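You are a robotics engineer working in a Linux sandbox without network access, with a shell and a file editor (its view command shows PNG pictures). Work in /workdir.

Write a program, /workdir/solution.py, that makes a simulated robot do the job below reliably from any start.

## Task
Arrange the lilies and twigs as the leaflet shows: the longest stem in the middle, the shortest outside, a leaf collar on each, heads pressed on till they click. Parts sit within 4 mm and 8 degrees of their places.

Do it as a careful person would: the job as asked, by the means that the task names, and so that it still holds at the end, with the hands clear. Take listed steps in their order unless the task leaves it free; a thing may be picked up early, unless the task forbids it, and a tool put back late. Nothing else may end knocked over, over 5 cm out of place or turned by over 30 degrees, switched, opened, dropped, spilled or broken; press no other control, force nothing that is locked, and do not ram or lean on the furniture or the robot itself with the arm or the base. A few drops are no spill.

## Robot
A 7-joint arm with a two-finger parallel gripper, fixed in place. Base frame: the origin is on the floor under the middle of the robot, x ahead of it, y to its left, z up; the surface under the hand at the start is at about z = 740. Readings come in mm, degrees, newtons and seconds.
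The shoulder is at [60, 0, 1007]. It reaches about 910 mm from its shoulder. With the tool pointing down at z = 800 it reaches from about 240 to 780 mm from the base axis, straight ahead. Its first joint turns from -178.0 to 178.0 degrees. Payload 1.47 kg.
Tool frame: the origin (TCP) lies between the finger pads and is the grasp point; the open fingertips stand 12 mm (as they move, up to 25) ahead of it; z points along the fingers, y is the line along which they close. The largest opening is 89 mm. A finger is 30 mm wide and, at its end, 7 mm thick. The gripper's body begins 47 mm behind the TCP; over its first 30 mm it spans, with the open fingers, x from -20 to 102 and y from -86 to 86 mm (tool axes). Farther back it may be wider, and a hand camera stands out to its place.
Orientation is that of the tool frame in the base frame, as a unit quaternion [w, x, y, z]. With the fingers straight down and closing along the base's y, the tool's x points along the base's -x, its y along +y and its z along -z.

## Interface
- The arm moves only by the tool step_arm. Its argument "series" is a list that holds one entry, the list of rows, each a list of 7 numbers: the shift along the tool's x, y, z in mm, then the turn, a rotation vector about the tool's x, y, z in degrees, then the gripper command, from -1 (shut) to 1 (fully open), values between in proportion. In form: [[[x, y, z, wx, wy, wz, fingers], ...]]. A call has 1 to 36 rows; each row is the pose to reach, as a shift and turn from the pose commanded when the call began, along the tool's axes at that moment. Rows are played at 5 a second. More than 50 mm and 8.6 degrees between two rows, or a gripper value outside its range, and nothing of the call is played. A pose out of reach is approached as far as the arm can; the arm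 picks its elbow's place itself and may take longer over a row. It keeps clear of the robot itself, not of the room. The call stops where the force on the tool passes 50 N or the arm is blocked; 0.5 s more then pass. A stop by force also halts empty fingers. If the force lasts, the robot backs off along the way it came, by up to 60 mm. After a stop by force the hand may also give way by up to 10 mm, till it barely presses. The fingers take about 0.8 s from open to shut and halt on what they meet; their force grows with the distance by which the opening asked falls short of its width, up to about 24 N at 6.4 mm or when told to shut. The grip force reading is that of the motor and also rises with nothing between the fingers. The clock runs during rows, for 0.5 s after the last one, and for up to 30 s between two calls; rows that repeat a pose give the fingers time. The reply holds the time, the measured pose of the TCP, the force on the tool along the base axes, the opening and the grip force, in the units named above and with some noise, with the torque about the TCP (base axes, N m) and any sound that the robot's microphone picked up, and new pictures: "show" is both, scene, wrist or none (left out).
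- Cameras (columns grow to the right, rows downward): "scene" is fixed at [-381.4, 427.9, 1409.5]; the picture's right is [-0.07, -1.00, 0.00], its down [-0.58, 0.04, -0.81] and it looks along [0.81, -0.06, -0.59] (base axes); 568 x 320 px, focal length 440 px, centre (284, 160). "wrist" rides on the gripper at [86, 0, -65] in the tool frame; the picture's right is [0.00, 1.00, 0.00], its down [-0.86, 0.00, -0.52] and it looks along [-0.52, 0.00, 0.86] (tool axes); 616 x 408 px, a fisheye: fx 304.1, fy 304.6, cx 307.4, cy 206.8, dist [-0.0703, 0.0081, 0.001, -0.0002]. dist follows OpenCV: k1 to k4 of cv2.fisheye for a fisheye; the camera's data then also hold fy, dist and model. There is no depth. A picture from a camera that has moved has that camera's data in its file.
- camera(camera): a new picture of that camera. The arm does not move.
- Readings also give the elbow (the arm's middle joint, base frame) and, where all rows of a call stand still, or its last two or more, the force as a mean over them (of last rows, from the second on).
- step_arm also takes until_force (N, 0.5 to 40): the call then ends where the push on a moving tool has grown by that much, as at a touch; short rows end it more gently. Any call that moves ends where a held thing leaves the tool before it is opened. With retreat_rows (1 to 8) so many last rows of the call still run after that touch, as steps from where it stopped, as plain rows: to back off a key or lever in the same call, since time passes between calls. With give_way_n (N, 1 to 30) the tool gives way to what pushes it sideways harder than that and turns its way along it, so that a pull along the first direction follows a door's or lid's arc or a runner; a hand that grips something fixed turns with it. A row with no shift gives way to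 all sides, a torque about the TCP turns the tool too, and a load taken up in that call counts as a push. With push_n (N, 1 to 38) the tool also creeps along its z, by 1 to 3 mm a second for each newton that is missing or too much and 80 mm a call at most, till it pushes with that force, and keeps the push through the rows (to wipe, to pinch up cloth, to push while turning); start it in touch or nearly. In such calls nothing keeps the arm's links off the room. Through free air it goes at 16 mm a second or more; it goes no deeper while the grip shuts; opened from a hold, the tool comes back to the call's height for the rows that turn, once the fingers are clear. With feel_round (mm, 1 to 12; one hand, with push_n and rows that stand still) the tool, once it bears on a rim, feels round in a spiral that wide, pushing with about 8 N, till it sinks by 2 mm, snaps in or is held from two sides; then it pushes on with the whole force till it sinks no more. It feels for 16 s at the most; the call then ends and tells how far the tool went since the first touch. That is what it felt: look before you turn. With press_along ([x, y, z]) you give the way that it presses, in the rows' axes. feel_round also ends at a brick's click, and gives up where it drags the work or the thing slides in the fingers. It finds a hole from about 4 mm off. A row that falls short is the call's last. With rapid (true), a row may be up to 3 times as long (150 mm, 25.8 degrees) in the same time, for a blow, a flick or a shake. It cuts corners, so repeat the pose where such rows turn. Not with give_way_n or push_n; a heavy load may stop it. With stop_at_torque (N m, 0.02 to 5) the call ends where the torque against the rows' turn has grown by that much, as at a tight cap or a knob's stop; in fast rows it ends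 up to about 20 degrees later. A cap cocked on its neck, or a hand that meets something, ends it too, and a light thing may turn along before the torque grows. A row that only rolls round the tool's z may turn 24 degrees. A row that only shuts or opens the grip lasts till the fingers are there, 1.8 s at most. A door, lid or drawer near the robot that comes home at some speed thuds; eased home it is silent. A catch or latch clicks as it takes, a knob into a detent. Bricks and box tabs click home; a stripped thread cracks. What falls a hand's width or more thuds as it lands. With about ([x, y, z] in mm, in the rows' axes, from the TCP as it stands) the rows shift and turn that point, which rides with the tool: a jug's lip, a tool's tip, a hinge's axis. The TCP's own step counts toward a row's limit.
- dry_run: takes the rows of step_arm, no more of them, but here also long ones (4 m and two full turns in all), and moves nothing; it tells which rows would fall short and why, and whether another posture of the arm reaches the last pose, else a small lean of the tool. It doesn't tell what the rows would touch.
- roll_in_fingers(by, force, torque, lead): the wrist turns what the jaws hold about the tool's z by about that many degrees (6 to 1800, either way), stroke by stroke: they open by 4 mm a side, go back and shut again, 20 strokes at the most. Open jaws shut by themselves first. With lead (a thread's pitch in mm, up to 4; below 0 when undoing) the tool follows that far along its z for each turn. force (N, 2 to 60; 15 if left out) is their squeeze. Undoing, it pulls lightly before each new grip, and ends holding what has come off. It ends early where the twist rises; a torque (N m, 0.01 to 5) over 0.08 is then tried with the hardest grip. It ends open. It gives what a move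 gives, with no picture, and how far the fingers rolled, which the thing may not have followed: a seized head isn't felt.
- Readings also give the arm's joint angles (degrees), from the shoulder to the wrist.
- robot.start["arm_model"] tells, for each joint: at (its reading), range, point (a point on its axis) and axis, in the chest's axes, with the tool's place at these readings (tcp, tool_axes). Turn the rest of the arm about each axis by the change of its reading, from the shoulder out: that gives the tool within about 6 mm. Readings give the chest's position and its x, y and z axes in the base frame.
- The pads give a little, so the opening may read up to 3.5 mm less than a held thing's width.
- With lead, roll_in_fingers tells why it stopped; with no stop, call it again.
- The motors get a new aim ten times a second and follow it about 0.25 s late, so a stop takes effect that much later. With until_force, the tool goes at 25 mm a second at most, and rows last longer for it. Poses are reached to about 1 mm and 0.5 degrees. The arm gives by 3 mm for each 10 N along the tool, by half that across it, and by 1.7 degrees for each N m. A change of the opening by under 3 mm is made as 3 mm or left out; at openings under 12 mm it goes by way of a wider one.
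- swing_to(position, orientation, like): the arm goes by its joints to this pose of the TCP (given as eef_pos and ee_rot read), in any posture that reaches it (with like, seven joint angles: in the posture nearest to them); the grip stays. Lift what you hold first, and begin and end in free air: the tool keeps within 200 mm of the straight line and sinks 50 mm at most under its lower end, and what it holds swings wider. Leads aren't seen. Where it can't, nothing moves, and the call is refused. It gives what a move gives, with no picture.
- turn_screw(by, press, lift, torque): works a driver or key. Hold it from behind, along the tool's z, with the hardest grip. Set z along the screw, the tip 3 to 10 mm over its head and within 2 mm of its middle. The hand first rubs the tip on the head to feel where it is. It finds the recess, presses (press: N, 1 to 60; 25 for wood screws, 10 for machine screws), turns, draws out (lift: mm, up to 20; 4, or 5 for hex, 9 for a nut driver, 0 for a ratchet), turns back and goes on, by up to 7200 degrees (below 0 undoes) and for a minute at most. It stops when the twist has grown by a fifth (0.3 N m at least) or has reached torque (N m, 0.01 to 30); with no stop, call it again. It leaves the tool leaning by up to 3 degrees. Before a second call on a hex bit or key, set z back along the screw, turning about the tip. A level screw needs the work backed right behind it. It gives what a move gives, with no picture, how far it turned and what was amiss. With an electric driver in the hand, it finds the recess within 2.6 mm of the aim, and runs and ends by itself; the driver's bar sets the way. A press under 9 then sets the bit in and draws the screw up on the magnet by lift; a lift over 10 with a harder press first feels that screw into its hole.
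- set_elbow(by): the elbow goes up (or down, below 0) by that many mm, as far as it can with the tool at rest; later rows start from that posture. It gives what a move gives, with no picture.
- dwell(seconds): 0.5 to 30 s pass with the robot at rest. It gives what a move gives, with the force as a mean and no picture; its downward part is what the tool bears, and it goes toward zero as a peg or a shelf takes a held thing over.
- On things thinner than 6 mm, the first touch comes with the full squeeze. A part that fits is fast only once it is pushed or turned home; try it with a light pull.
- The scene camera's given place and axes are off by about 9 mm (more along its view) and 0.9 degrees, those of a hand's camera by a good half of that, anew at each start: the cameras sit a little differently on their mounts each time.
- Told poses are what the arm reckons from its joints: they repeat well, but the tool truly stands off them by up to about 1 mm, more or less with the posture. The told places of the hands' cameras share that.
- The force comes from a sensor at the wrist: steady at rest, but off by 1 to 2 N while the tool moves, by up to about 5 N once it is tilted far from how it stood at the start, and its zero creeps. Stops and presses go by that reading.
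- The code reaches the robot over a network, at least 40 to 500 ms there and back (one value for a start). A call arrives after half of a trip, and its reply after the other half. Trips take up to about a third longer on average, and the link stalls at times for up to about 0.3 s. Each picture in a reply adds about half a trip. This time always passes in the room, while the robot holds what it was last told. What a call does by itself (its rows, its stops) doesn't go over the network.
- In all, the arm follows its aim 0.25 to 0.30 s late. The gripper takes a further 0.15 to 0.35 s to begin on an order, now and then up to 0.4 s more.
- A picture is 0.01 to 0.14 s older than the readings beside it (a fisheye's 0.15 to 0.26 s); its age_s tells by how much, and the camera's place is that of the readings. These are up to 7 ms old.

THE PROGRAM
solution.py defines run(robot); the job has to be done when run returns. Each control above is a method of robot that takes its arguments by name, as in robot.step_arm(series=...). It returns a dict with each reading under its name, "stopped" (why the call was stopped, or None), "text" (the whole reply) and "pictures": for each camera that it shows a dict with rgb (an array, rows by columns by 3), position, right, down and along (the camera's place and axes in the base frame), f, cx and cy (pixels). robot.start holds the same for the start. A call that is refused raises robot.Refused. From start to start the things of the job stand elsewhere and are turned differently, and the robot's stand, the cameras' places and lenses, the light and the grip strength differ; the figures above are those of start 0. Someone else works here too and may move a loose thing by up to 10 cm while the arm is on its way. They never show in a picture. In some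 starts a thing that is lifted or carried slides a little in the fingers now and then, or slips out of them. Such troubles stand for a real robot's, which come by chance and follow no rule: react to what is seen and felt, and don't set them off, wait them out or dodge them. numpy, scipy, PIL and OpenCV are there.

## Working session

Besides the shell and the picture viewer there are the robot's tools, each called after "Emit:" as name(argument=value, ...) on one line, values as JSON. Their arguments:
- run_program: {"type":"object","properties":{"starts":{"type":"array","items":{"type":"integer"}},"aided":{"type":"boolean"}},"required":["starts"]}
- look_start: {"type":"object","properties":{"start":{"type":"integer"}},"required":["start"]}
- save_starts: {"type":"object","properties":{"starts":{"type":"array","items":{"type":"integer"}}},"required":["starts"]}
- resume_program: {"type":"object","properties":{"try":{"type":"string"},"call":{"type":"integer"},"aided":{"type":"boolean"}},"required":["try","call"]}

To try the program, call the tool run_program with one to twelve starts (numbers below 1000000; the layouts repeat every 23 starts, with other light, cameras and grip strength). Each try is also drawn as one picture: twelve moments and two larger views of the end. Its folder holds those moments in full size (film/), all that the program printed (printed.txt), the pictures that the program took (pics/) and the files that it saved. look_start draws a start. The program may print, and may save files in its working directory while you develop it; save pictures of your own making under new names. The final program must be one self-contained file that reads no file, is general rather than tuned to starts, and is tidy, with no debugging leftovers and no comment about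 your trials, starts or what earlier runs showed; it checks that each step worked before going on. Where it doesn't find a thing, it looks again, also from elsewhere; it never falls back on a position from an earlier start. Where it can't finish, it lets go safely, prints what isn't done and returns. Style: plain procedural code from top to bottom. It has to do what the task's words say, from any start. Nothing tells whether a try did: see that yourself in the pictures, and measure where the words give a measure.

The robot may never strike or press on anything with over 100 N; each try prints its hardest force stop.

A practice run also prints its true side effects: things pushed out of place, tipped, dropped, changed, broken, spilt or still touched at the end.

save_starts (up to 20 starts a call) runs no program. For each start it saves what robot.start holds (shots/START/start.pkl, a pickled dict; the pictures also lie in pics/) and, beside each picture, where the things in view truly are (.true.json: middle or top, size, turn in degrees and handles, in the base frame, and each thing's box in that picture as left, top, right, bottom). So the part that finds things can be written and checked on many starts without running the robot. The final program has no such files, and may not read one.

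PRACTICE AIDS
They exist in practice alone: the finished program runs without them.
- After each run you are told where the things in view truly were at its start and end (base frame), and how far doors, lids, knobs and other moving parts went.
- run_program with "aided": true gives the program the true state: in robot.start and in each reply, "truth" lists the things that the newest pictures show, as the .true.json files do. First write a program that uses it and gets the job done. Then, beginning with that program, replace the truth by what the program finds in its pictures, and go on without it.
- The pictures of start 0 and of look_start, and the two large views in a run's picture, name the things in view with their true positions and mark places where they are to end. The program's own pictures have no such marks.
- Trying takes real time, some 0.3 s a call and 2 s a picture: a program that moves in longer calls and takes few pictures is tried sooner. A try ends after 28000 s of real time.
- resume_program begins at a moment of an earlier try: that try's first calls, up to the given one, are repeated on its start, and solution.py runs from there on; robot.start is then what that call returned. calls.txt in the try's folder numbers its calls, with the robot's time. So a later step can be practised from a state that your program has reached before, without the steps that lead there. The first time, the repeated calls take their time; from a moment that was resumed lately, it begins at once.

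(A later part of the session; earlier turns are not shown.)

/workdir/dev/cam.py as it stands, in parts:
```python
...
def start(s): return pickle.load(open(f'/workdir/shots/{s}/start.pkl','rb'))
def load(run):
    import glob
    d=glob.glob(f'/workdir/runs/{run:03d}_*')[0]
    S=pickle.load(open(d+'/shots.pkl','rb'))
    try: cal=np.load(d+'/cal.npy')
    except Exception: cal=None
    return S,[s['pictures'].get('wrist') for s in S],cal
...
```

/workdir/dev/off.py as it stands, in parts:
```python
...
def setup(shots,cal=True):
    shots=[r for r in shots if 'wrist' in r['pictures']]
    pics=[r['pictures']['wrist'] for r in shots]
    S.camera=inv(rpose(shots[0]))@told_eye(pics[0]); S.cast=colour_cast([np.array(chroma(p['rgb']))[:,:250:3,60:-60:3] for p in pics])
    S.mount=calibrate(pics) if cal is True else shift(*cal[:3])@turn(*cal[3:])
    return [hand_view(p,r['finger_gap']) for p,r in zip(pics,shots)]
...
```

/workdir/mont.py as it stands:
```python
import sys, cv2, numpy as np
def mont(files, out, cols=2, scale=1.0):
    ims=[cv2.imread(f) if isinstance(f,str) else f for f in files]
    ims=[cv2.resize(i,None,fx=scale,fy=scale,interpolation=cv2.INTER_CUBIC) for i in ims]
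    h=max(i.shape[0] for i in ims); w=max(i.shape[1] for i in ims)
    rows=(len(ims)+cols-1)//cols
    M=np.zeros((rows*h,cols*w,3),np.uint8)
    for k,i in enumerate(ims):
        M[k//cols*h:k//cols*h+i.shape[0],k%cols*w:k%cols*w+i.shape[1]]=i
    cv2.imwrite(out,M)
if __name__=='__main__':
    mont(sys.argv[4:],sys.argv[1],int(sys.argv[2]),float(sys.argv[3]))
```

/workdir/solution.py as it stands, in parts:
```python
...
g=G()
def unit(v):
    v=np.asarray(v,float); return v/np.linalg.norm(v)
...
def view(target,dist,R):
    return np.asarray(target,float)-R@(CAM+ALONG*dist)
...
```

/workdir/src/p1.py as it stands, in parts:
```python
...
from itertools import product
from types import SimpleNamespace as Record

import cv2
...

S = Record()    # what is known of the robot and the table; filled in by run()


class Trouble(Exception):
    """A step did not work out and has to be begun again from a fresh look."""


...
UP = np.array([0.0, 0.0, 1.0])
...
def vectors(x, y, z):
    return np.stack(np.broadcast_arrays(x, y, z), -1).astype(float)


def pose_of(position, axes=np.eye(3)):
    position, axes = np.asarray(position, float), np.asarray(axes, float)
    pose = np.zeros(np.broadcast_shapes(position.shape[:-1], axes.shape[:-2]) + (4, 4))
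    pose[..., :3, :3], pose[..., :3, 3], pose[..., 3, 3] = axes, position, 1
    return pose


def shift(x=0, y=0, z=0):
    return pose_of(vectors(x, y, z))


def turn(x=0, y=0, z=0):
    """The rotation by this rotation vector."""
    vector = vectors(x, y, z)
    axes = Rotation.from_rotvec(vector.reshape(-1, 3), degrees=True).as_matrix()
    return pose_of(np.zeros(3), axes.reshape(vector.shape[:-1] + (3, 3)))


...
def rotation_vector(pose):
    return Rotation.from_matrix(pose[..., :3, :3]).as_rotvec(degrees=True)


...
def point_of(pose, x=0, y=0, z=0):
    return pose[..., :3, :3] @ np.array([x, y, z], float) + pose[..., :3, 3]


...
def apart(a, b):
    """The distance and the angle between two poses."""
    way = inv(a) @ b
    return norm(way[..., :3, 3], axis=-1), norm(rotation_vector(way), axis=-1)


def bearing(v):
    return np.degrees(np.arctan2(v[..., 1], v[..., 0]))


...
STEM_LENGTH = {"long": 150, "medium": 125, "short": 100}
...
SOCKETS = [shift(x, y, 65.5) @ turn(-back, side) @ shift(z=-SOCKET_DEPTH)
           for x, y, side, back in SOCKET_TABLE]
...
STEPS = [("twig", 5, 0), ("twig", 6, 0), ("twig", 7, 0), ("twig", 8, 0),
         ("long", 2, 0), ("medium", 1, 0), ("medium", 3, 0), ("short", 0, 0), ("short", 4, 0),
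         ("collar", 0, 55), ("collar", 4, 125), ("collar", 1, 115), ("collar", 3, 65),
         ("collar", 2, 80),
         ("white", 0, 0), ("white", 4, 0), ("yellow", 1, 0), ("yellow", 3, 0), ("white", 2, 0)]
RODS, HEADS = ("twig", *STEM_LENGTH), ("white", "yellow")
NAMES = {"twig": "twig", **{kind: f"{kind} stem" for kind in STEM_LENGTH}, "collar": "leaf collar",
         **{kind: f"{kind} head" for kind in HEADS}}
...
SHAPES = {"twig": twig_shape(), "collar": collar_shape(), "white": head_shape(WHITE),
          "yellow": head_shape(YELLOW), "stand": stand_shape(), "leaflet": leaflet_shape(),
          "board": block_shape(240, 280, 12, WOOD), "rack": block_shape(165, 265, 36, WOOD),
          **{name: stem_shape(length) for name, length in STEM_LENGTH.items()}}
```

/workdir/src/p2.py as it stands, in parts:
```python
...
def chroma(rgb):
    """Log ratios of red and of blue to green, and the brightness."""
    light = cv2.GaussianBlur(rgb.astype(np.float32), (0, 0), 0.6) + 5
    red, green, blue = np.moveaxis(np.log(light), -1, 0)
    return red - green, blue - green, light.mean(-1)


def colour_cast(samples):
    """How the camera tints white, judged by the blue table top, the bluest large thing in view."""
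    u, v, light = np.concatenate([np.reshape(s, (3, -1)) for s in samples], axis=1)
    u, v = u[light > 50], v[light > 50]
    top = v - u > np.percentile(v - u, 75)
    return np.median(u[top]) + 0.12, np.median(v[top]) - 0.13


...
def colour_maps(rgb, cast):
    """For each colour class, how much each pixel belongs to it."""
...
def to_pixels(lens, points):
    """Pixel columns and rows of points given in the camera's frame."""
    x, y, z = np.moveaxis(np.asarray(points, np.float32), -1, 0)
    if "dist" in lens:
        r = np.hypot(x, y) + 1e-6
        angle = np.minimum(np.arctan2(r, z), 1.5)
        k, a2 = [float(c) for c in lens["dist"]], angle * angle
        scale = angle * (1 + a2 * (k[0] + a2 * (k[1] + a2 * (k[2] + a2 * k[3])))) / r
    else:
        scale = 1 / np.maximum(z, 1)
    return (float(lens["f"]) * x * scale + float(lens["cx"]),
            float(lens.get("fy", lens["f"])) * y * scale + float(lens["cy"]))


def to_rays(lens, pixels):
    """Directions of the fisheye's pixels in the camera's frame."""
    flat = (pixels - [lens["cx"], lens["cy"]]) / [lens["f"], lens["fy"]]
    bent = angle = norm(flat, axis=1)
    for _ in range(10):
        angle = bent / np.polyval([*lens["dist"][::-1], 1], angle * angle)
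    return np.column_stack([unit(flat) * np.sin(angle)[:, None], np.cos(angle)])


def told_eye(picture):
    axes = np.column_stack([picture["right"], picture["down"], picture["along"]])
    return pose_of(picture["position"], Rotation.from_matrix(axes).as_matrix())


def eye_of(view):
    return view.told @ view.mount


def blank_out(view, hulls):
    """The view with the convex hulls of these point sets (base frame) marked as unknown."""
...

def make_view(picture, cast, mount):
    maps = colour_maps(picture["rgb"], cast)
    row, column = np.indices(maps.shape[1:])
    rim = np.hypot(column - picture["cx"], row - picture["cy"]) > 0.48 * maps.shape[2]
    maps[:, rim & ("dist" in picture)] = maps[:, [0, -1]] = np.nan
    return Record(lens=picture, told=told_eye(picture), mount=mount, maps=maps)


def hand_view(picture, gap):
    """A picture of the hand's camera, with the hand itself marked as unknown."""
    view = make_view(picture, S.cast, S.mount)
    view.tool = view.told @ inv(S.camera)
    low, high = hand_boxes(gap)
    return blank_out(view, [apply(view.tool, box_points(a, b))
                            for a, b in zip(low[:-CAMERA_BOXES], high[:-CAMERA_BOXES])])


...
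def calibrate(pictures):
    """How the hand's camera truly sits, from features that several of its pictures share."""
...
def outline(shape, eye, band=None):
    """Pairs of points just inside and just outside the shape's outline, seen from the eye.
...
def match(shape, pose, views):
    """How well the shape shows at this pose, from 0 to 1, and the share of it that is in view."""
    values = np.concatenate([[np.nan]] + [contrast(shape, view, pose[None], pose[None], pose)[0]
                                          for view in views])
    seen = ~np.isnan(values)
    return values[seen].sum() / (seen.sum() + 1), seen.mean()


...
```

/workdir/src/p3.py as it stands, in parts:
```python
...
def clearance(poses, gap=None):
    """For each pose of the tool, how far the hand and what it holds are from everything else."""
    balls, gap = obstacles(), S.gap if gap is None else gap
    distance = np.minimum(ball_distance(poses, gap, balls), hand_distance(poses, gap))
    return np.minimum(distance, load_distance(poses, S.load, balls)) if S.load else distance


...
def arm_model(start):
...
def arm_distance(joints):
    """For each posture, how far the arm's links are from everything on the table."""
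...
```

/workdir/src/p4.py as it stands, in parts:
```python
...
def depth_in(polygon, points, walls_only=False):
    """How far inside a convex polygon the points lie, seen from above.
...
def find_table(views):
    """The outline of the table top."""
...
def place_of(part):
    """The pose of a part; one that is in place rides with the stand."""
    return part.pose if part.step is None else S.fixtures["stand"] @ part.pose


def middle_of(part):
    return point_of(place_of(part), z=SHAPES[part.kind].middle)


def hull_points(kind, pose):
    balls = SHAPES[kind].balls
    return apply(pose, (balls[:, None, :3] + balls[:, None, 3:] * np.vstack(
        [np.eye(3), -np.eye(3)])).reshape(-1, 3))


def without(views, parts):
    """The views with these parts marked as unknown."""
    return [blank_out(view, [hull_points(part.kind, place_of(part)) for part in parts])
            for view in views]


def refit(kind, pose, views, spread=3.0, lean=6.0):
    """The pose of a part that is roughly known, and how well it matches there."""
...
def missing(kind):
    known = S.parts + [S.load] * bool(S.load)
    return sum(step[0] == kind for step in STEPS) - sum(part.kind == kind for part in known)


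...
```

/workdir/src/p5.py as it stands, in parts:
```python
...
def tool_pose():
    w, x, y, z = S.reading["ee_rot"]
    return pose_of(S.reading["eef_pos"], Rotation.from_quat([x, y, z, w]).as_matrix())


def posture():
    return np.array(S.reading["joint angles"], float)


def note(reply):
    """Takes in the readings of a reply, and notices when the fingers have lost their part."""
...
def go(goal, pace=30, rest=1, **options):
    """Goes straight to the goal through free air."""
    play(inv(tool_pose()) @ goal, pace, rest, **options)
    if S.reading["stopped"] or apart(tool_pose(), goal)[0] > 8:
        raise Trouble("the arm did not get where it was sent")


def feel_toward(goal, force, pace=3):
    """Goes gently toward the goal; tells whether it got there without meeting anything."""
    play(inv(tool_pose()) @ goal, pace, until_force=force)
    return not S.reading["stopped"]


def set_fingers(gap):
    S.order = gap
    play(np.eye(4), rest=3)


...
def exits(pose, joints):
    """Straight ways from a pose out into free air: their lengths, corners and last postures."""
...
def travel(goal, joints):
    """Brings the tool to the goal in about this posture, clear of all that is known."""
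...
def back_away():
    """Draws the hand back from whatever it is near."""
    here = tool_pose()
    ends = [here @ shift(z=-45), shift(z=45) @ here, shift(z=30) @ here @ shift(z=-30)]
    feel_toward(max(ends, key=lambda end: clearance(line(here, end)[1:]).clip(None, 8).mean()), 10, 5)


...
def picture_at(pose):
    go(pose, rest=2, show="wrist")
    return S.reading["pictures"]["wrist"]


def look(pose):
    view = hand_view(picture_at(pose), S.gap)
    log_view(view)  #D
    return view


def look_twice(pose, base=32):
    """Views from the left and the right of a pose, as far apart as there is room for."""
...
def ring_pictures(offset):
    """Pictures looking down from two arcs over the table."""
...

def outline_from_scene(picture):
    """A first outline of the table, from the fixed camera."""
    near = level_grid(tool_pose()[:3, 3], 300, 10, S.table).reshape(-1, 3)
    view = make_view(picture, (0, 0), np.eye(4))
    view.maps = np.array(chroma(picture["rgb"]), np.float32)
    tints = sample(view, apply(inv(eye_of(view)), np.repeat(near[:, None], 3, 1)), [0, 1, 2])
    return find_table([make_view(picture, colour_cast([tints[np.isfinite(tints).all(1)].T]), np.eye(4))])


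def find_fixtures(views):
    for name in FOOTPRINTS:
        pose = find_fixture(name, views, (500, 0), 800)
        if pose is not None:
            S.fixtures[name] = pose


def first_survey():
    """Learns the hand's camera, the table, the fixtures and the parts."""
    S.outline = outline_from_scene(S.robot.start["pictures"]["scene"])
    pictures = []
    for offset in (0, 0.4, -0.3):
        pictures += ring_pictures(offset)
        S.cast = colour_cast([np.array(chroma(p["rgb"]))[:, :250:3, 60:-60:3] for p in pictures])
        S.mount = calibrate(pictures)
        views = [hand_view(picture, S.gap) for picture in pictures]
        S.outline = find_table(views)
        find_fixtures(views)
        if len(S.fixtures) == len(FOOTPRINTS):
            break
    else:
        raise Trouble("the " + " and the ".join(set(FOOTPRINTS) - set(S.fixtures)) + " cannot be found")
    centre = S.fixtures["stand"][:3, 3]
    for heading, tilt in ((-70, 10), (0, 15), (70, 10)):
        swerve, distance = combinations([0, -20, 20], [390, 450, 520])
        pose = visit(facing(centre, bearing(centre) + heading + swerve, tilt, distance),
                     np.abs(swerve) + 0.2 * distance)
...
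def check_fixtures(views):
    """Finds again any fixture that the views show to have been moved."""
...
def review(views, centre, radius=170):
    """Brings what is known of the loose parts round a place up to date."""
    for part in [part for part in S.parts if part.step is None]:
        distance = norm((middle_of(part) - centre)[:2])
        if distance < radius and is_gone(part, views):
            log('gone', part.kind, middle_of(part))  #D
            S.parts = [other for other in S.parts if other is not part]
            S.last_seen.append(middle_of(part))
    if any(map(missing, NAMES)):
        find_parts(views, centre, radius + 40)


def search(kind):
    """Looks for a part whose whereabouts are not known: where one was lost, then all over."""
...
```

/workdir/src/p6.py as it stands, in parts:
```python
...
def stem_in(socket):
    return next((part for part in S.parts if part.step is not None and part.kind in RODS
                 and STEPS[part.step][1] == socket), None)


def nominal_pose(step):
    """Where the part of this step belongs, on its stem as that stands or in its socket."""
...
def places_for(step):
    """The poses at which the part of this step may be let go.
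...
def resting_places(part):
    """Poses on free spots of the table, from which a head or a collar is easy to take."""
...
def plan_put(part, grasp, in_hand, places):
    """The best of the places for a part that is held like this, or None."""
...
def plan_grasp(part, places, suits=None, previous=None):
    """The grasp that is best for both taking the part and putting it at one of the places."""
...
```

```bash
cd /workdir; python - <<'E'
import re
p=open('src/p1.py').read()
p=p.replace("from types import SimpleNamespace as Record\n","")
p=p.replace('''S = Record()    # what is known of the robot and the table; filled in by run()


class Trouble(Exception):
    """A step did not work out and has to be begun again from a fresh look."""
''','''
class Record:
    """A bundle of named values."""

    def __init__(self, **values):
        vars(self).update(values)


class Trouble(Exception):
    """A step did not work out and has to be begun again from a fresh look."""


S = Record()    # what is known of the robot and the table; filled in by run()
''')
open('src/p1.py','w').write(p)
p=open('src/p5.py').read()
p=p.replace("S.parts = [other for other in S.parts if other is not part]","S.parts.remove(part)")
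open('src/p5.py','w').write(p)
E
cat > src/p7.py <<'E'


# ---------------------------------------------------------------- taking a part

def loose_parts(*kinds):
    return [part for part in S.parts if part.step is None and part.kind in kinds]


def neighbours(point, but=()):
    return [part for part in S.parts if part not in but and norm(middle_of(part) - point) < 170]


def see_part(part, views, spread):
    """Measures a loose part afresh."""
    clear = without(views, neighbours(middle_of(part), [part]))
    if match(SHAPES[part.kind], part.pose, clear)[1] > 0.5:
        views = clear
    pose, score = refit(part.kind, part.pose, views, spread, 2 * spread)
    log_fit('part', part.kind, part.pose, pose, score, views)  #D
    if score < FAIR_MATCH or match(SHAPES[part.kind], pose, views[-1:])[0] < 0.6 * FAIR_MATCH:
        S.parts.remove(part)
        S.last_seen.append(middle_of(part))
        raise Trouble(f"the {NAMES[part.kind]} is not where it was")
    part.pose = pose


def approach(part, grasp, places, suits):
    """Brings the open fingers near the part, looking at it on the way; gives the grasp to use."""
    if S.order > 35:
        set_fingers(25)
    for _ in range(3):
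        hover = grasp.tool @ shift(z=-70)
        travel(hover, grasp.joints)
        views = look_twice(hover)
        check_fixtures(views)
        review(views, middle_of(part))
        if part not in S.parts:
            raise Trouble(f"the {NAMES[part.kind]} has been moved")
        see_part(part, views, 3)
        first, grasp = grasp, plan_grasp(part, places, suits, grasp)
        if grasp is None:
            raise Trouble(f"the {NAMES[part.kind]} cannot be taken as it lies")
        if apart(first.tool, grasp.tool)[1] < 25:
            break
    travel(grasp.tool @ shift(z=-70), grasp.joints)
    set_fingers(grasp.opening)
    views.append(look(grasp.tool @ shift(z=-40)))
    see_part(part, views, 1)
    return plan_grasp(part, places, suits, grasp) or grasp


def take(part, grasp, places, suits=None):
    """Takes a part and lifts it clear, with a grasp that lets it be put at one of the places."""
    part.failures += 1
    grasp = approach(part, grasp, places, suits)
    part.tried.append(grasp.style)
    travel(grasp.tool @ shift(z=-40), grasp.joints)
    set_fingers(grasp.opening)
    go(grasp.tool @ shift(z=-32))
    feel_toward(grasp.tool, 5)
    if apart(tool_pose(), grasp.tool)[0] > 4:
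        raise Trouble(f"the fingers met something on their way to the {NAMES[part.kind]}")
    set_fingers(0)
    log('gap', S.gap, grasp.width, vec6(inv(grasp.tool) @ tool_pose()))  #D
    if abs(S.gap - grasp.width) > 2.5 + 0.08 * grasp.width:
        set_fingers(grasp.opening)
        raise Trouble(f"the fingers did not close on the {NAMES[part.kind]} as planned")
    S.parts.remove(part)
    S.load = Record(kind=part.kind, part=part, grasp=grasp, in_hand=grasp.in_hand)
    upright = part.kind in RODS and part.pose[2, 2] > 0.9
    if not feel_toward(pose_of(55 * (part.pose[:3, 2] if upright else UP)) @ tool_pose(), 8, 5):
        raise Trouble(f"the {NAMES[part.kind]} caught on something")
    see_load([look(tool_pose())])


def see_load(views):
    """Measures how the part sits in the fingers, allowing that it may have slid."""
    shape, before, pivot = SHAPES[S.load.kind], S.load.in_hand, S.load.grasp.pivot
    views = [Record(**{**vars(view), "told": S.camera}) for view in views]
    snug, slid = IN_HAND_SPREADS[S.load.kind]
    poses = [fit(shape, before, views, snug, pivot=pivot, trust=0.004),
             fit(shape, fit(shape, before, views, slid, band=3, pivot=pivot, trust=0.004), views,
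                 snug, pivot=pivot, trust=0.002)]
    scores = [match(shape, pose, views)[0] for pose in poses]
    S.load.in_hand = poses[int(scores[1] > scores[0] + 0.05)]
    log_fit('load', S.load.kind, before, S.load.in_hand, scores, views)  #D


# How unsure a part's seat in the fingers is, when it is snug and when it has slid.
IN_HAND_SPREADS = {
    "twig": ((1, 0.5, 0.7, 1.5, 1, 5), (3, 0.7, 5, 2.5, 5, 20)),
    "collar": ((1, 0.3, 0.5, 1, 1.5, 3), (4, 0.5, 3, 2, 8, 8)),
    **dict.fromkeys(STEM_LENGTH, ((0.7, 0.3, 0.7, 0.4, 0.7, 0), (3, 0.4, 5, 0.7, 5, 0))),
    **dict.fromkeys(HEADS, ((1, 0.5, 1, 1.5, 2, 3), (4, 0.7, 4, 3, 10, 6)))}


# ---------------------------------------------------------------- putting a part in place

def parts_in(socket):
    return [part for part in S.parts if part.step is not None and STEPS[part.step][1] == socket]


def see_stand(views):
    """Measures the stand afresh."""
    views = without(views, [part for part in S.parts if part.step is not None])
    before = S.fixtures["stand"]
    S.fixtures["stand"] = fit(SHAPES["stand"], before, views, (1.5, 1.5, 0, 0, 0, 0.5), trust=0.002)
    log_fit('stand', 'stand', before, S.fixtures["stand"], match(SHAPES["stand"], S.fixtures["stand"], views), views)  #D


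def see_socket(socket, views):
    """Measures where the mouth of an empty socket is."""
    shape = Record(tubes=[(np.eye(4), *SHAPES["stand"].tubes[socket][1:])], rims=[], middle=20, band=2)
    before = S.fixtures["stand"] @ S.sockets[socket]
    pose = fit(shape, before, views, (1, 1, 0, 0, 0, 0), trust=0.01)
    log_fit('socket%d' % socket, 'socket', before, pose, match(shape, pose, views), views)  #D
    S.sockets[socket] = inv(S.fixtures["stand"]) @ pose


def see_rod(socket, views, spread=1.5):
    """Measures how the rod in a socket leans, with all that it carries; gives its match."""
    rod = stem_in(socket)
    shape, before = SHAPES[rod.kind], place_of(rod)
    carried = [part for part in parts_in(socket) if part is not rod]
    views = without(views, carried)
    pose = fit(shape, before, views, (0.7, 0.7, 0, spread, spread, 0), pivot=shift(z=14), trust=0.002)
    score = match(shape, pose, views)[0]
    log_fit('rod%d' % socket, rod.kind, before, pose, score, views)  #D
    if score > 0.6 * FAIR_MATCH:
        change = inv(S.fixtures["stand"]) @ pose @ inv(rod.pose)
        for part in [rod, *carried]:
            part.pose = change @ part.pose
    return score


def see_place(step, views):
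    """Measures the socket or the stem that is to take the part in the fingers."""
    kind, socket, _ = STEPS[step]
    views = [blank_out(view, [hull_points(kind, view.tool @ S.load.in_hand)]) for view in views]
    if kind in RODS:
        see_socket(socket, views)
    elif see_rod(socket, views) < 0.6 * FAIR_MATCH:
        raise Trouble("the stem is not seen in its socket")


def plan_for_load(places):
    plan = plan_put(S.load, S.load.grasp, S.load.in_hand, places)
    if plan is None:
        raise Trouble(f"the {NAMES[S.load.kind]} cannot be put down as it is held")
    return plan


def tool_over(plan, height=0.0):
    """The tool's pose that holds the part this far over its place."""
    return pose_of(height * plan.way) @ plan.pose @ inv(S.load.in_hand)


def height_over(plan):
    return (tool_pose()[:3, 3] - tool_over(plan)[:3, 3]) @ plan.way


def line_up(step):
    """Brings the part just over its place, looking at both on the way; gives the plan."""
    plan = plan_for_load(places_for(step))
    for _ in range(3):
        travel(plan.hover, plan.joints)
        views = look_twice(plan.hover)
        check_fixtures(views)
        see_stand(views)
        see_load(views)
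        see_place(step, views)
        first, plan = plan, plan_for_load(places_for(step))
        if apart(first.hover, plan.hover)[1] < 20:
            break
    travel(plan.hover, plan.joints)
    relative = inv(nominal_pose(step)) @ plan.pose
    for _ in range(3):
        near = tool_over(plan, plan.entry + 9)
        views.append(look(near))
        see_load(views[-1:])
        see_place(step, views)
        plan.pose = nominal_pose(step) @ relative
        if apart(near, tool_over(plan, plan.entry + 9))[0] < 3:
            break
    return plan


def engage(plan):
    """Lowers the part until it has gone in, trying a little aside whenever it meets the rim."""
    aim, enough = plan.pose, min(12, 0.55 * plan.entry)
    across = np.linalg.svd(np.array([plan.way, tool_pose()[:3, 1]]))[2][2]
    sideways = np.array([across, np.cross(plan.way, across)])
    for offset in ((0, 0), (1.8, 0), (-1.8, 0), (0, 1.8), (0, -1.8), (3.5, 0), (-3.5, 0)):
        plan.pose = pose_of(offset @ sideways) @ aim
        go(tool_over(plan, plan.entry + 7))
        go(tool_over(plan, plan.entry + 6))
        free = feel_toward(tool_over(plan, -2), 4.5, 2)
        log('engage', offset, free, 'height %.1f of %.1f' % (height_over(plan), plan.entry), S.reading['force'])  #D
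        if plan.entry - height_over(plan) > enough:
            return
        go(pose_of(7 * plan.way) @ tool_pose())
    raise Trouble(f"the {NAMES[S.load.kind]} does not go in")


def press_home(plan):
    """Presses a head on until it clicks."""
    for force in (18, 26):
        if not S.clicked:
            free = feel_toward(pose_of(-(3 + 0.4 * force) * plan.way) @ tool_pose(), force, 0.4)
            log('press', free, S.clicked, 'height %.1f' % height_over(plan), S.reading['force'])  #D
            if free:
                break
    if not S.clicked:
        go(tool_over(plan, plan.entry + 20), 10)
        raise Trouble("the head did not click")


def let_go(plan, step=None):
    """Opens the fingers and draws the hand away; gives the part."""
    load, S.load = S.load, None
    part, pose = load.part, plan.pose
    if step is not None:
        spin = bearing((inv(nominal_pose(step)) @ tool_pose() @ load.in_hand)[:3, 0])
        pose = inv(S.fixtures["stand"]) @ nominal_pose(step) @ turn(z=spin)
    part.pose, part.step = pose, step
    S.parts.append(part)
    set_fingers(load.grasp.opening)
    here = tool_pose()
    feel_toward(here @ shift(z=-60) if plan.along_tool else pose_of(60 * plan.way) @ here, 6, 5)
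    return part


def is_in_place(part, views):
    """Whether the views show a part to sit in its place."""
    kind, socket, _ = STEPS[part.step]
    score = see_rod(socket, views)
    if kind in RODS:
        return score > 0.6 * FAIR_MATCH
    shape, expected = SHAPES[kind], place_of(part)
    pose = fit(shape, expected, views, (1, 1, 2, 1, 1, 5), trust=0.002)
    score, error = match(shape, pose, views)[0], inv(nominal_pose(part.step)) @ pose
    twist = (bearing(error[:3, 0]) + 90) % 180 - 90 if kind == "collar" else 0
    log_fit('placed', kind, expected, pose, (score, twist), views)  #D
    return score > 0.6 * FAIR_MATCH and abs(error[2, 3]) < 4 and abs(twist) < 6


def put(step):
    """Puts the part in the fingers in its place and checks it there."""
    plan = line_up(step)
    S.clicked = False
    engage(plan)
    if S.load.kind in HEADS:
        press_home(plan)
    part = let_go(plan, step)
    if not is_in_place(part, look_twice(tool_pose())):
        log('NOT IN PLACE')  #D


def set_down(places):
    """Puts the part in the fingers down at one of these places."""
    plan = plan_for_load(places)
    travel(plan.hover, plan.joints)
    see_load([look(plan.hover)])
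    go(tool_over(plan, plan.entry + 12))
    feel_toward(tool_over(plan, -4), 4, 2)
    return let_go(plan)


# ---------------------------------------------------------------- the job

def suits_stand(grasp):
    """Whether a part that is held like this can go onto its stem."""
    return grasp.fit_for_stand


def fetch(step):
    """Takes a part for this step, if need be after laying it where it is better to take."""
    kind, places = STEPS[step][0], places_for(step)
    suits = (lambda g: g.width > 40 and -80 < g.style[1] < -20) if kind in HEADS else (lambda g: g.width < 20)
    if not loose_parts(kind):
        search(kind)
    options = [(plan_grasp(part, places, suits), part) for part in loose_parts(kind)]
    options = [(grasp, part) for grasp, part in options if grasp]
    if options:
        grasp, part = min(options, key=lambda o: o[0].cost + 60 * o[1].failures)
        return take(part, grasp, places, suits)
    for part in loose_parts(kind):
        spots = resting_places(part)
        grasp = plan_grasp(part, spots)
        if grasp:
            take(part, grasp, spots)
            set_down(spots).tried = []
            return fetch(step)
    raise Trouble(f"no {NAMES[kind]} can be taken")


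def begin(robot):
    S.robot, S.load, S.clicked = robot, None, False
    note(robot.start)
    S.order, S.arm = FULL_GAP, arm_model(robot.start)
    S.camera = inv(tool_pose()) @ told_eye(robot.start["pictures"]["wrist"])
    S.table, S.fixtures, S.parts, S.sockets, S.last_seen = 740, {}, [], list(SOCKETS), []
    S.floor = min(S.table + 280, tool_pose()[2, 3] - 25)


def run(robot):
    begin(robot)
    first_survey()
    for step in range(len(STEPS)):
        for attempt in range(4):
            try:
                log('=== step', step, STEPS[step], 'call', S.calls)  #D
                if not S.load:
                    fetch(step)
                put(step)
                break
            except Trouble as trouble:
                log('TROUBLE', trouble)  #D
                print(step, trouble)
                back_away()
        else:
            return
E
cat > dev/hook.py <<'E'


# dev hook
import pickle as _pk, time as _tm
np.set_printoptions(precision=1, suppress=True, linewidth=200)
S.calls = -1; S.t0 = _tm.time()
def vec6(T): return np.r_[T[:3,3],rotation_vector(T)]
def log(*a):
    with open('log.txt','a') as f: print(*a,file=f)
def log_reply(r):
    S.calls += 1
    h=[l for l in r['text'].splitlines() if l.startswith('heard')]
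    with open('replies.txt','a') as f: print(S.calls,r['t'],r['eef_pos'],r['force'],r['finger_gap'],r.get('grasp_force'),np.round(r['joint angles']),r.get('stopped'),h,file=f)
    if r.get('stopped') and 'force on the tool changed' not in r['stopped'] or h: log('  call',S.calls,r.get('stopped'),h)
    if r.get('truth'): S.truth=r['truth']
def log_view(v):
    v.number=S.calls; v.gap=S.gap
def _true(kind,pose):
    T=getattr(S,'truth',None)
    if not T or kind not in NAMES: return ''
    c={'twig':106.5,'collar':15.3,'white':31.5,'yellow':31.5}.get(kind) or STEM_LENGTH[kind]/2
    p=point_of(pose,z=c); T=[t for t in T if kind in t['name']]
    if not T: return ''
    t=min(T,key=lambda t:norm(p-t['centre']))
    return 'ERR %s tilt %.0f/%s yaw %.0f/%s'%(p-t['centre'],np.degrees(np.arccos(min(1,pose[2,2]))),t['tilt'],bearing(pose[:3,0]),t['yaw'])
def log_fit(tag,kind,before,after,score,views):
    world=tool_pose()@after if tag=='load' else after
    d=inv(before)@after
    if tag=='load': d=inv(S.load.grasp.pivot)@d@S.load.grasp.pivot
    log('  fit',tag,kind,'#%d'%S.calls,'d',vec6(d),'score',' '.join('%.2f'%x for x in np.ravel(score)),_true(kind,world))
    with open('fits.pkl','ab') as f: _pk.dump(dict(tag=tag,kind=kind,call=S.calls,before=before,after=after,score=score,views=[(v.number,v.gap) for v in views],tool=tool_pose(),
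        cast=S.cast,mount=S.mount,camera=S.camera,pivot=S.load.grasp.pivot if S.load else None,in_hand=S.load.in_hand if S.load else None,truth=getattr(S,'truth',None),
        parts=[(p.kind,place_of(p),p.step) for p in S.parts],fixtures=dict(S.fixtures)),f)
def log_world():
    log('world call',S.calls,'t',S.reading['t'],'mount',np.round(vec6(S.mount),2).tolist(),'table',S.table,{k:missing(k) for k in NAMES if missing(k)},'stand',vec6(S.fixtures['stand']))
    _pk.dump((S.fixtures,[vars(p) for p in S.parts],S.outline,S.cast,S.mount,S.camera),open('world.pkl','wb'))
def log_grasps(*a): pass
E
cat > build.py <<'E'
import glob,sys,re
src=''.join(open(f).read() for f in sorted(glob.glob('/workdir/src/p?.py')))
if len(sys.argv)>1 and sys.argv[1]=='final':
    src=''.join(l for l in src.splitlines(True) if not l.rstrip().endswith('#D'))
else:
    src+=open('/workdir/dev/hook.py').read()
    for extra in sys.argv[1:]: src+=open(extra).read()
compile(src,'solution.py','exec')
open('/workdir/solution.py','w').write(src)
print(len(src.splitlines()),'lines')
E
python build.py; python -m pyflakes solution.py 2>&1 | head
```

```text
1896 lines
python3.13: No module named pyflakes
```

Emit:
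run_program(starts=[0], aided=true)

```text
start 0: the program crashed; ended at 0 s after 0 calls; force stops 0; side effects: none; picture: runs/014_start0/film.png
truly, at the start (base frame, mm): wooden flower stand middle [419.0, 328.0, 773.0], turned -60.0 degrees; short green stem middle [129.0, 522.0, 796.0], turned -39.0 degrees; green leaf collar middle [335.0, 141.0, 755.0], turned -64.0 degrees; medium green stem middle [167.0, 569.0, 808.0], turned -39.0 degrees; green leaf collar middle [280.0, 215.0, 755.0], turned -155.0 degrees; long green stem middle [213.0, 531.0, 821.0], turned -39.0 degrees; green leaf collar middle [739.0, 92.0, 767.0], turned -59.0 degrees; medium green stem middle [222.0, 446.0, 808.0], turned -39.0 degrees; green leaf collar middle [546.0, 417.0, 755.0], turned 83.0 degrees; short green stem middle [175.0, 484.0, 796.0], turned -39.0 degrees; green leaf collar middle [654.0, 221.0, 767.0], turned 67.0 degrees; brown willow twig middle [228.0, 617.0, 852.0], turned -39.0 degrees; brown willow twig middle [298.0, 560.0, 852.0], turned -39.0 degrees; brown willow twig middle [279.0, 678.0, 852.0], turned -39.0 degrees; brown willow twig middle [348.0, 621.0, 852.0], turned -39.0 degrees; white lily head middle [402.0, 131.0, 755.0], turned -73.0 degrees
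truly, at the end (base frame, mm): wooden flower stand middle [419.0, 328.0, 773.0], turned -60.0 degrees; short green stem middle [129.0, 522.0, 796.0], turned -39.0 degrees; green leaf collar middle [335.0, 141.0, 755.0], turned -64.0 degrees; medium green stem middle [167.0, 569.0, 808.0], turned -39.0 degrees; green leaf collar middle [280.0, 215.0, 755.0], turned -155.0 degrees; long green stem middle [213.0, 531.0, 821.0], turned -39.0 degrees; green leaf collar middle [739.0, 92.0, 767.0], turned -59.0 degrees; medium green stem middle [222.0, 446.0, 808.0], turned -39.0 degrees; green leaf collar middle [546.0, 417.0, 755.0], turned 83.0 degrees; short green stem middle [175.0, 484.0, 796.0], turned -39.0 degrees; green leaf collar middle [654.0, 221.0, 767.0], turned 67.0 degrees; brown willow twig middle [228.0, 617.0, 852.0], turned -39.0 degrees; brown willow twig middle [298.0, 560.0, 852.0], turned -39.0 degrees; brown willow twig middle [279.0, 678.0, 852.0], turned -39.0 degrees; brown willow twig middle [348.0, 621.0, 852.0], turned -39.0 degrees; white lily head middle [402.0, 131.0, 755.0], turned -73.0 degrees
Traceback (most recent call last):
  File "solution.py", line 1845, in run
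    first_survey()
    ~~~~~~~~~~~~^^
  File "solution.py", line 1241, in first_survey
    S.cast = colour_cast([np.array(chroma(p["rgb"]))[:, :250:3, 60:-60:3] for p in pictures])
             ~~~~~~~~~~~^^^^^^^^^^^^^^^^^^^^^^^^^^^^^^^^^^^^^^^^^^^^^^^^^^^^^^^^^^^^^^^^^^^^^
  File "solution.py", line 266, in colour_cast
    u, v, light = np.concatenate([np.reshape(s, (3, -1)) for s in samples], axis=1)
                  ~~~~~~~~~~~~~~^^^^^^^^^^^^^^^^^^^^^^^^^^^^^^^^^^^^^^^^^^^^^^^^^^^
ValueError: need at least one array to concatenate
```

```bash
cd /workdir; cat > dev/t7.py <<'E'
exec(open('/workdir/dev/off.py').read())
from cam import start
def log_reply(r): pass
for s in range(23):
    st=start(s); begin(Record(start=st))
    S.outline = outline_from_scene(st["pictures"]["scene"])
    old=pickle.load(open(f'/workdir/dev/world{s}.pkl','rb'))[2]
    print(s,tool_pose()[:3,3],len(S.outline),'%.0f %.0f'%(cv2.contourArea(S.outline.astype('f4'))/1e4,cv2.contourArea(old.astype('f4'))/1e4),depth_in(old,S.outline).min().round(),depth_in(S.outline,old).min().round(),clearance(tool_pose()[None]),len(exits(tool_pose(),posture())), arm_distance(posture()[None]))
    if s==0: print(S.outline,old)
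E
OMP_NUM_THREADS=1 python dev/t7.py
```

```text
0 [ 413.5  207.4 1020.2] 12 27 112 -14.0 -900.0 [-4.16] 0 [-6.14]
[[410.  40.]
 [450. 150.]
 [500. 440.]
 [500. 520.]
 [430. 780.]
 [340. 940.]
 [320. 960.]
 [290. 960.]
 [130. 890.]
 [110. 860.]
 [ 80. 350.]
 [390.  40.]] [[1240. -310.]
 [1250.  190.]
 [ 340. 1110.]
 [ 310. 1110.]
 [-170.  640.]
 [-170.  620.]
 [1020. -570.]
 [1040. -570.]]Traceback (most recent call last):
  File "/workdir/dev/t7.py", line 6, in <module>
    S.outline = outline_from_scene(st["pictures"]["scene"])
                ~~~~~~~~~~~~~~~~~~^^^^^^^^^^^^^^^^^^^^^^^^^
  File "/workdir/src/p5.py", line 243, in outline_from_scene
    return find_table([make_view(picture, colour_cast([tints[np.isfinite(tints).all(1)].T]), np.eye(4))])
  File "/workdir/src/p4.py", line 46, in find_table
    raise Trouble("the table was not seen")
Trouble: the table was not seen
```

```bash
cd /workdir; grep -n "def run" -A32 runs/011_start15/solution.py | cut -c1-170; python - <<'E'
exec(open('/workdir/dev/off.py').read())
from cam import start
for s in range(23):
    F,P,o=pickle.load(open(f'/workdir/dev/world{s}.pkl','rb'))
    e=np.roll(o,-1,0)-o; inward=unit(e[:,::-1]*[-1,1]); base=-(inward*o).sum(1); L=norm(e,axis=1)
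    b=[bearing(middle_of(p)) for p in P]
    print(s,' '.join('%d@%d'%(x,a) for x,a,l in zip(base,bearing(-inward),L) if l>200),'| parts %d..%d'%(min(b),max(b)),'r %d..%d'%(min(norm(p.pose[:2,3]) for p in P),max(norm(p.pose[:2,3]) for p in P)),'hand %d'%bearing(np.array(start(s)['eef_pos'])), np.round(start(s)['eef_pos']))
E
```

```text
148:def run(robot):
149-    init(robot); set_arm(robot.start); g.shots.append(dict(robot.start)); t0=time.time()
150-    hull=table_points(robot.start['pictures']['scene'])
151-    p,R=pose()
152-    if p[2]<1120: move([p[0],p[1],1120],R)
153-    az0=np.arange(-120,121,5.)
154-    ring=lambda r:[a for a in az0 if cv2.pointPolygonTest(hull,tuple(map(float,r*hv(a)[:2])),True)>(130 if r>500 else 20)]
155-    V=[]
156-    for r,s in ((400,1),(640,-1)):
157-        A=ring(r); n=int(np.ceil((A[-1]-A[0])/(34 if r<500 else 24)))+1
158-        V+=[(r,a) for a in np.linspace(A[0],A[-1],n)[::s]]
159-
160-    for r,a in V:
161-        goto(*down_view(r*hv(a)+Z*1190,a))
162-    st=[t for s in g.shots for t in s['truth'] if 'stand' in t['name']][-1]; c=np.array(st['centre']); a=np.degrees(np.arctan2(c[1],c[0]))
163-    for da,tl in ((-70,10),(0,0),(70,10)):
164-        R=toolup(a+da,tl+(12 if da==0 else 0)); goto(view(c,390,R),R)
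165-    save()
0 1245@-1 1022@44 576@134 -318@-135 1171@-37 | parts -10..76 r 353..802 hand 26 [ 414.  207. 1020.]
1 569@90 -219@-180 769@-90 919@0 | parts -62..37 r 335..823 hand -22 [ 435. -183. 1068.]
2 1025@45 523@135 -318@-135 833@-44 | parts -12..78 r 413..872 hand -9 [ 456.  -80. 1049.]
3 1284@-16 1231@11 1018@45 625@134 -318@-135 | parts -3..82 r 354..833 hand 25 [ 461.  224. 1098.]
4 619@90 -219@-180 719@-90 919@0 | parts -54..49 r 273..700 hand -66 [ 160. -367. 1050.]
5 519@90 -219@-180 819@-90 919@0 | parts -60..38 r 358..831 hand 6 [ 411.   50. 1124.]
6 1067@45 622@135 -363@-134 721@-45 | parts -3..81 r 437..864 hand 10 [ 450.   82. 1021.]
7 469@90 -269@-180 869@-90 969@0 | parts -63..26 r 412..822 hand -38 [ 419. -331. 1039.]
8 1020@45 523@135 -318@-135 830@-44 | parts -12..69 r 426..968 hand -19 [ 487. -177. 1031.]
9 469@90 -219@-180 869@-90 919@0 | parts -66..22 r 427..889 hand -9 [ 458.  -77. 1063.]
10 966@0 919@90 -269@-180 419@-90 | parts -34..54 r 378..810 hand 17 [ 374.  115. 1118.]
11 519@90 -259@178 -260@-179 819@-90 954@-5 969@0 | parts -58..37 r 368..883 hand 0 [ 396.   -1. 1110.]
12 819@90 -261@179 -257@-178 519@-90 969@0 | parts -44..56 r 272..810 hand -31 [ 387. -236. 1057.]
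13 469@90 -219@-180 869@-90 919@0 | parts -62..33 r 323..798 hand -37 [ 377. -289. 1080.]
14 1021@45 675@134 -310@-135 -311@-134 675@-44 | parts -2..81 r 441..853 hand 15 [ 374.  103. 1043.]
15 519@90 -219@-180 819@-90 919@0 | parts -63..33 r 267..814 hand 7 [ 440.   59. 1109.]
16 1025@45 622@135 -318@-135 714@-46 771@-41 | parts -11..79 r 367..824 hand 5 [ 390.   39. 1064.]
17 1022@45 770@135 -309@-135 -312@-134 572@-45 | parts 1..89 r 398..816 hand 13 [ 428.  102. 1069.]
18 1074@45 622@135 -367@-135 721@-45 | parts -2..83 r 451..846 hand 72 [ 139.  453. 1053.]
19 669@90 -309@179 -310@-179 669@-90 1019@0 | parts -49..41 r 410..808 hand 0 [ 444.   -1. 1052.]
20 669@90 -259@179 -259@-179 669@-90 969@0 | parts -49..43 r 298..799 hand 16 [ 418.  122. 1029.]
21 1022@45 774@134 -315@-134 576@-44 | parts 7..93 r 383..767 hand 55 [ 222.  326. 1043.]
22 1035@43 1022@45 625@134 -318@-135 714@-46 760@-42 | parts -6..84 r 426..794 hand 16 [ 366.  111. 1118.]
```

```bash
cd /workdir; cat > dev/t7.py <<'E'
exec(open('/workdir/dev/off.py').read())
from cam import start
def log_reply(r): pass
for s in range(23):
    st=start(s); begin(Record(start=st))
    p=st['pictures']['wrist']
    S.cast=colour_cast([np.array(chroma(p['rgb']))[:,:250:3,60:-60:3]]); S.mount=np.eye(4)
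    S.outline = find_table([hand_view(p,88.8)])
    old=pickle.load(open(f'/workdir/dev/world{s}.pkl','rb'))[2]
    a=np.arange(-120,121,5.); rng=lambda o,r,i:a[depth_in(o,r*vectors(cos(a),sin(a),0))>i][[0,-1]]
    print(s,'%.0f %.0f'%(cv2.contourArea(S.outline.astype('f4'))/1e4,cv2.contourArea(old.astype('f4'))/1e4),depth_in(old,S.outline).min().round(),rng(S.outline,400,20),rng(old,400,20),clearance(tool_pose()[None]),len(exits(tool_pose(),posture())), arm_distance(posture()[None]))
E
OMP_NUM_THREADS=1 python dev/t7.py
```

```text
0 60 112 -7.0 [15. 40.] [15. 75.] [14.] 19 [153.39]
1 84 94 -4.0 [-50.  35.] [-50.  50.] [36.86] 18 [176.97]
2 54 95 -7.0 [15. 40.] [15. 75.] [17.9] 16 [158.35]
3 53 117 -7.0 [15. 35.] [15. 75.] [45.] 15 [206.71]
4 59 94 -10.0 [-50.  40.] [-50.  50.] [18.77] 19 [159.07]
5 85 94 -10.0 [-50.  50.] [-50.  50.] [45.] 16 [168.05]
6 53 94 -14.0 [30. 40.] [30. 60.] [13.96] 19 [153.59]
7 81 94 0.0 [-40.  20.] [-40.  40.] [14.] 17 [153.68]
8 44 95 -14.0 [10. 25.] [15. 75.] [13.9] 18 [122.2]
9 77 94 -10.0 [-35.  40.] [-50.  50.] [31.87] 16 [171.31]
10 92 93 -27.0 [-40.  40.] [-40.  40.] [45.] 17 [168.54]
11 85 90 -57.0 [-45.  40.] [-40.  40.] [45.] 17 [114.41]
12 71 94 -0.0 [-40.  35.] [-40.  40.] [25.6] 18 [165.17]
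13 86 94 -10.0 [-50.  35.] [-50.  50.] [45.] 18 [189.08]
14 51 94 -13.0 [10. 55.] [15. 75.] [14.] 20 [154.32]
15 84 94 -20.0 [-50.  50.] [-50.  50.] [45.] 16 [179.33]
16 57 95 -46.0 [10. 55.] [15. 75.] [33.3] 19 [148.81]
17 49 94 -14.0 [15. 45.] [15. 75.] [38.4] 18 [175.69]
18 76 95 -7.0 [30. 60.] [35. 55.] [22.] 18 [162.28]
19 89 94 -10.0 [-35.  35.] [-30.  30.] [21.17] 18 [156.43]
20 85 94 -9.0 [-40.  45.] [-40.  40.] [14.] 19 [153.97]
21 66 94 -7.0 [15. 75.] [15. 75.] [13.97] 19 [154.]
22 67 94 -7.0 [15. 60.] [15. 75.] [45.] 17 [193.37]
```

```bash
cd /workdir; python - <<'E'
p=open('src/p5.py').read()
a=p.index("def outline_from_scene"); b=p.index("def find_fixtures")
p=p[:a]+'''def survey_views(pictures):
    """Views of these pictures, with the camera's tint and the table's outline judged from them."""
    S.cast = colour_cast(pictures)
    views = [hand_view(picture, S.gap) for picture in pictures]
    S.outline = find_table(views)
    return views


'''+p[b:]
p=p.replace('''    S.outline = outline_from_scene(S.robot.start["pictures"]["scene"])
    pictures = []
    for offset in (0, 0.4, -0.3):
        pictures += ring_pictures(offset)
        S.cast = colour_cast([np.array(chroma(p["rgb"]))[:, :250:3, 60:-60:3] for p in pictures])
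        S.mount = calibrate(pictures)
        views = [hand_view(picture, S.gap) for picture in pictures]
        S.outline = find_table(views)
        find_fixtures(views)
''','''    top = shift(z=max(0, S.table + 390 - tool_pose()[2, 3])) @ tool_pose()
    pictures = [picture_at(top @ turn(z=angle)) for angle in (0, 45, -45)]
    survey_views(pictures)
    for offset in (0, 0.4, -0.3):
        pictures += ring_pictures(offset)
        S.mount = calibrate(pictures)
        find_fixtures(survey_views(pictures))
''')
p=p.replace('''    views = [hand_view(picture, S.gap) for picture in pictures]
    stand = fit''','''    views = survey_views(pictures)
    stand = fit''')
open('src/p5.py','w').write(p)
p=open('src/p2.py').read()
p=p.replace('''def colour_cast(samples):
    """How the camera tints white, judged by the blue table top, the bluest large thing in view."""
    u, v, light = np.concatenate([np.reshape(s, (3, -1)) for s in samples], axis=1)
''','''def colour_cast(pictures):
    """How the camera tints white, judged by the blue table top, the bluest large thing in view."""
    u, v, light = np.hstack([np.array(chroma(picture["rgb"]))[:, :250:3, 60:-60:3].reshape(3, -1)
                             for picture in pictures])
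''')
a=p.index('    if "dist" in lens:'); b=p.index("def to_rays")
p=p[:a]+'''    r = np.hypot(x, y) + 1e-6
    angle = np.minimum(np.arctan2(r, z), 1.5)
    k, a2 = [float(c) for c in lens["dist"]], angle * angle
    scale = angle * (1 + a2 * (k[0] + a2 * (k[1] + a2 * (k[2] + a2 * k[3])))) / r
    return (float(lens["f"]) * x * scale + float(lens["cx"]),
            float(lens["fy"]) * y * scale + float(lens["cy"]))


'''+p[b:]
a=p.index('def make_view'); b=p.index("    view.tool = view.told")
p=p[:a]+'''def hand_view(picture, gap):
    """A picture of the hand's camera, with its rim and the hand itself marked as unknown."""
    maps = colour_maps(picture["rgb"], S.cast)
    row, column = np.indices(maps.shape[1:])
    rim = np.hypot(column - picture["cx"], row - picture["cy"]) > 0.48 * maps.shape[2]
    maps[:, rim] = maps[:, [0, -1]] = np.nan
    view = Record(lens=picture, told=told_eye(picture), maps=maps)
'''+p[b:]
p=p.replace("view.told @ view.mount","view.told @ S.mount")
open('src/p2.py','w').write(p)
p=open('src/p7.py').read()
p=p.replace('''    S.table, S.fixtures''','''    S.mount = np.eye(4)
    S.table, S.fixtures''').replace("S.floor = min(S.table + 280, tool_pose()[2, 3] - 25)","S.floor = S.table + 280")
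open('src/p7.py','w').write(p)
p=open('dev/off.py').read()
p=p.replace("colour_cast([np.array(chroma(p['rgb']))[:,:250:3,60:-60:3] for p in pics])","colour_cast(pics)")
open('dev/off.py','w').write(p)
E
python build.py
```

```text
1888 lines
```

Emit:
run_program(starts=[0], aided=true)

```text
start 0: the program ran to its end; ended at 1288 s after 550 calls; force stops 0; side effects: lily head2 is still touched; picture: runs/015_start0/film.png
truly, at the start (base frame, mm): wooden flower stand middle [419.0, 328.0, 773.0], turned -60.0 degrees; short green stem middle [129.0, 522.0, 796.0], turned -39.0 degrees; green leaf collar middle [335.0, 141.0, 755.0], turned -64.0 degrees; medium green stem middle [167.0, 569.0, 808.0], turned -39.0 degrees; green leaf collar middle [280.0, 215.0, 755.0], turned -155.0 degrees; long green stem middle [213.0, 531.0, 821.0], turned -39.0 degrees; green leaf collar middle [739.0, 92.0, 767.0], turned -59.0 degrees; medium green stem middle [222.0, 446.0, 808.0], turned -39.0 degrees; green leaf collar middle [546.0, 417.0, 755.0], turned 83.0 degrees; short green stem middle [175.0, 484.0, 796.0], turned -39.0 degrees; green leaf collar middle [654.0, 221.0, 767.0], turned 67.0 degrees; brown willow twig middle [228.0, 617.0, 852.0], turned -39.0 degrees; brown willow twig middle [298.0, 560.0, 852.0], turned -39.0 degrees; brown willow twig middle [279.0, 678.0, 852.0], turned -39.0 degrees; brown willow twig middle [348.0, 621.0, 852.0], turned -39.0 degrees; white lily head middle [402.0, 131.0, 755.0], turned -73.0 degrees
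truly, at the end (base frame, mm): wooden flower stand middle [419.0, 328.0, 773.0], turned -60.0 degrees; short green stem middle [469.0, 196.0, 827.0], turned -115.0 degrees; green leaf collar middle [438.0, 251.0, 866.0], turned -174.0 degrees; medium green stem middle [436.0, 254.0, 840.0], turned -94.0 degrees; green leaf collar middle [363.0, 383.0, 866.0], turned -126.0 degrees; long green stem middle [397.0, 315.0, 853.0], turned -93.0 degrees; green leaf collar middle [328.0, 440.0, 840.0], turned 173.0 degrees; medium green stem middle [365.0, 379.0, 840.0], turned -25.0 degrees; green leaf collar middle [396.0, 314.0, 891.0], turned 20.0 degrees; short green stem middle [330.0, 437.0, 827.0], turned -71.0 degrees; green leaf collar middle [471.0, 194.0, 840.0], turned 64.0 degrees; brown willow twig middle [399.0, 451.0, 882.0], turned 18.0 degrees; brown willow twig middle [516.0, 249.0, 882.0], turned -27.0 degrees; brown willow twig middle [438.0, 385.0, 883.0], turned -14.0 degrees; brown willow twig middle [478.0, 316.0, 883.0], turned -14.0 degrees; white lily head middle [402.0, 131.0, 755.0], turned -73.0 degrees
0 the fingers did not close on the twig as planned
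4 the rack has been moved
14 there is no free way to the next place
14 there is no free way to the next place
14 there is no free way to the next place
14 there is no free way to the next place
```

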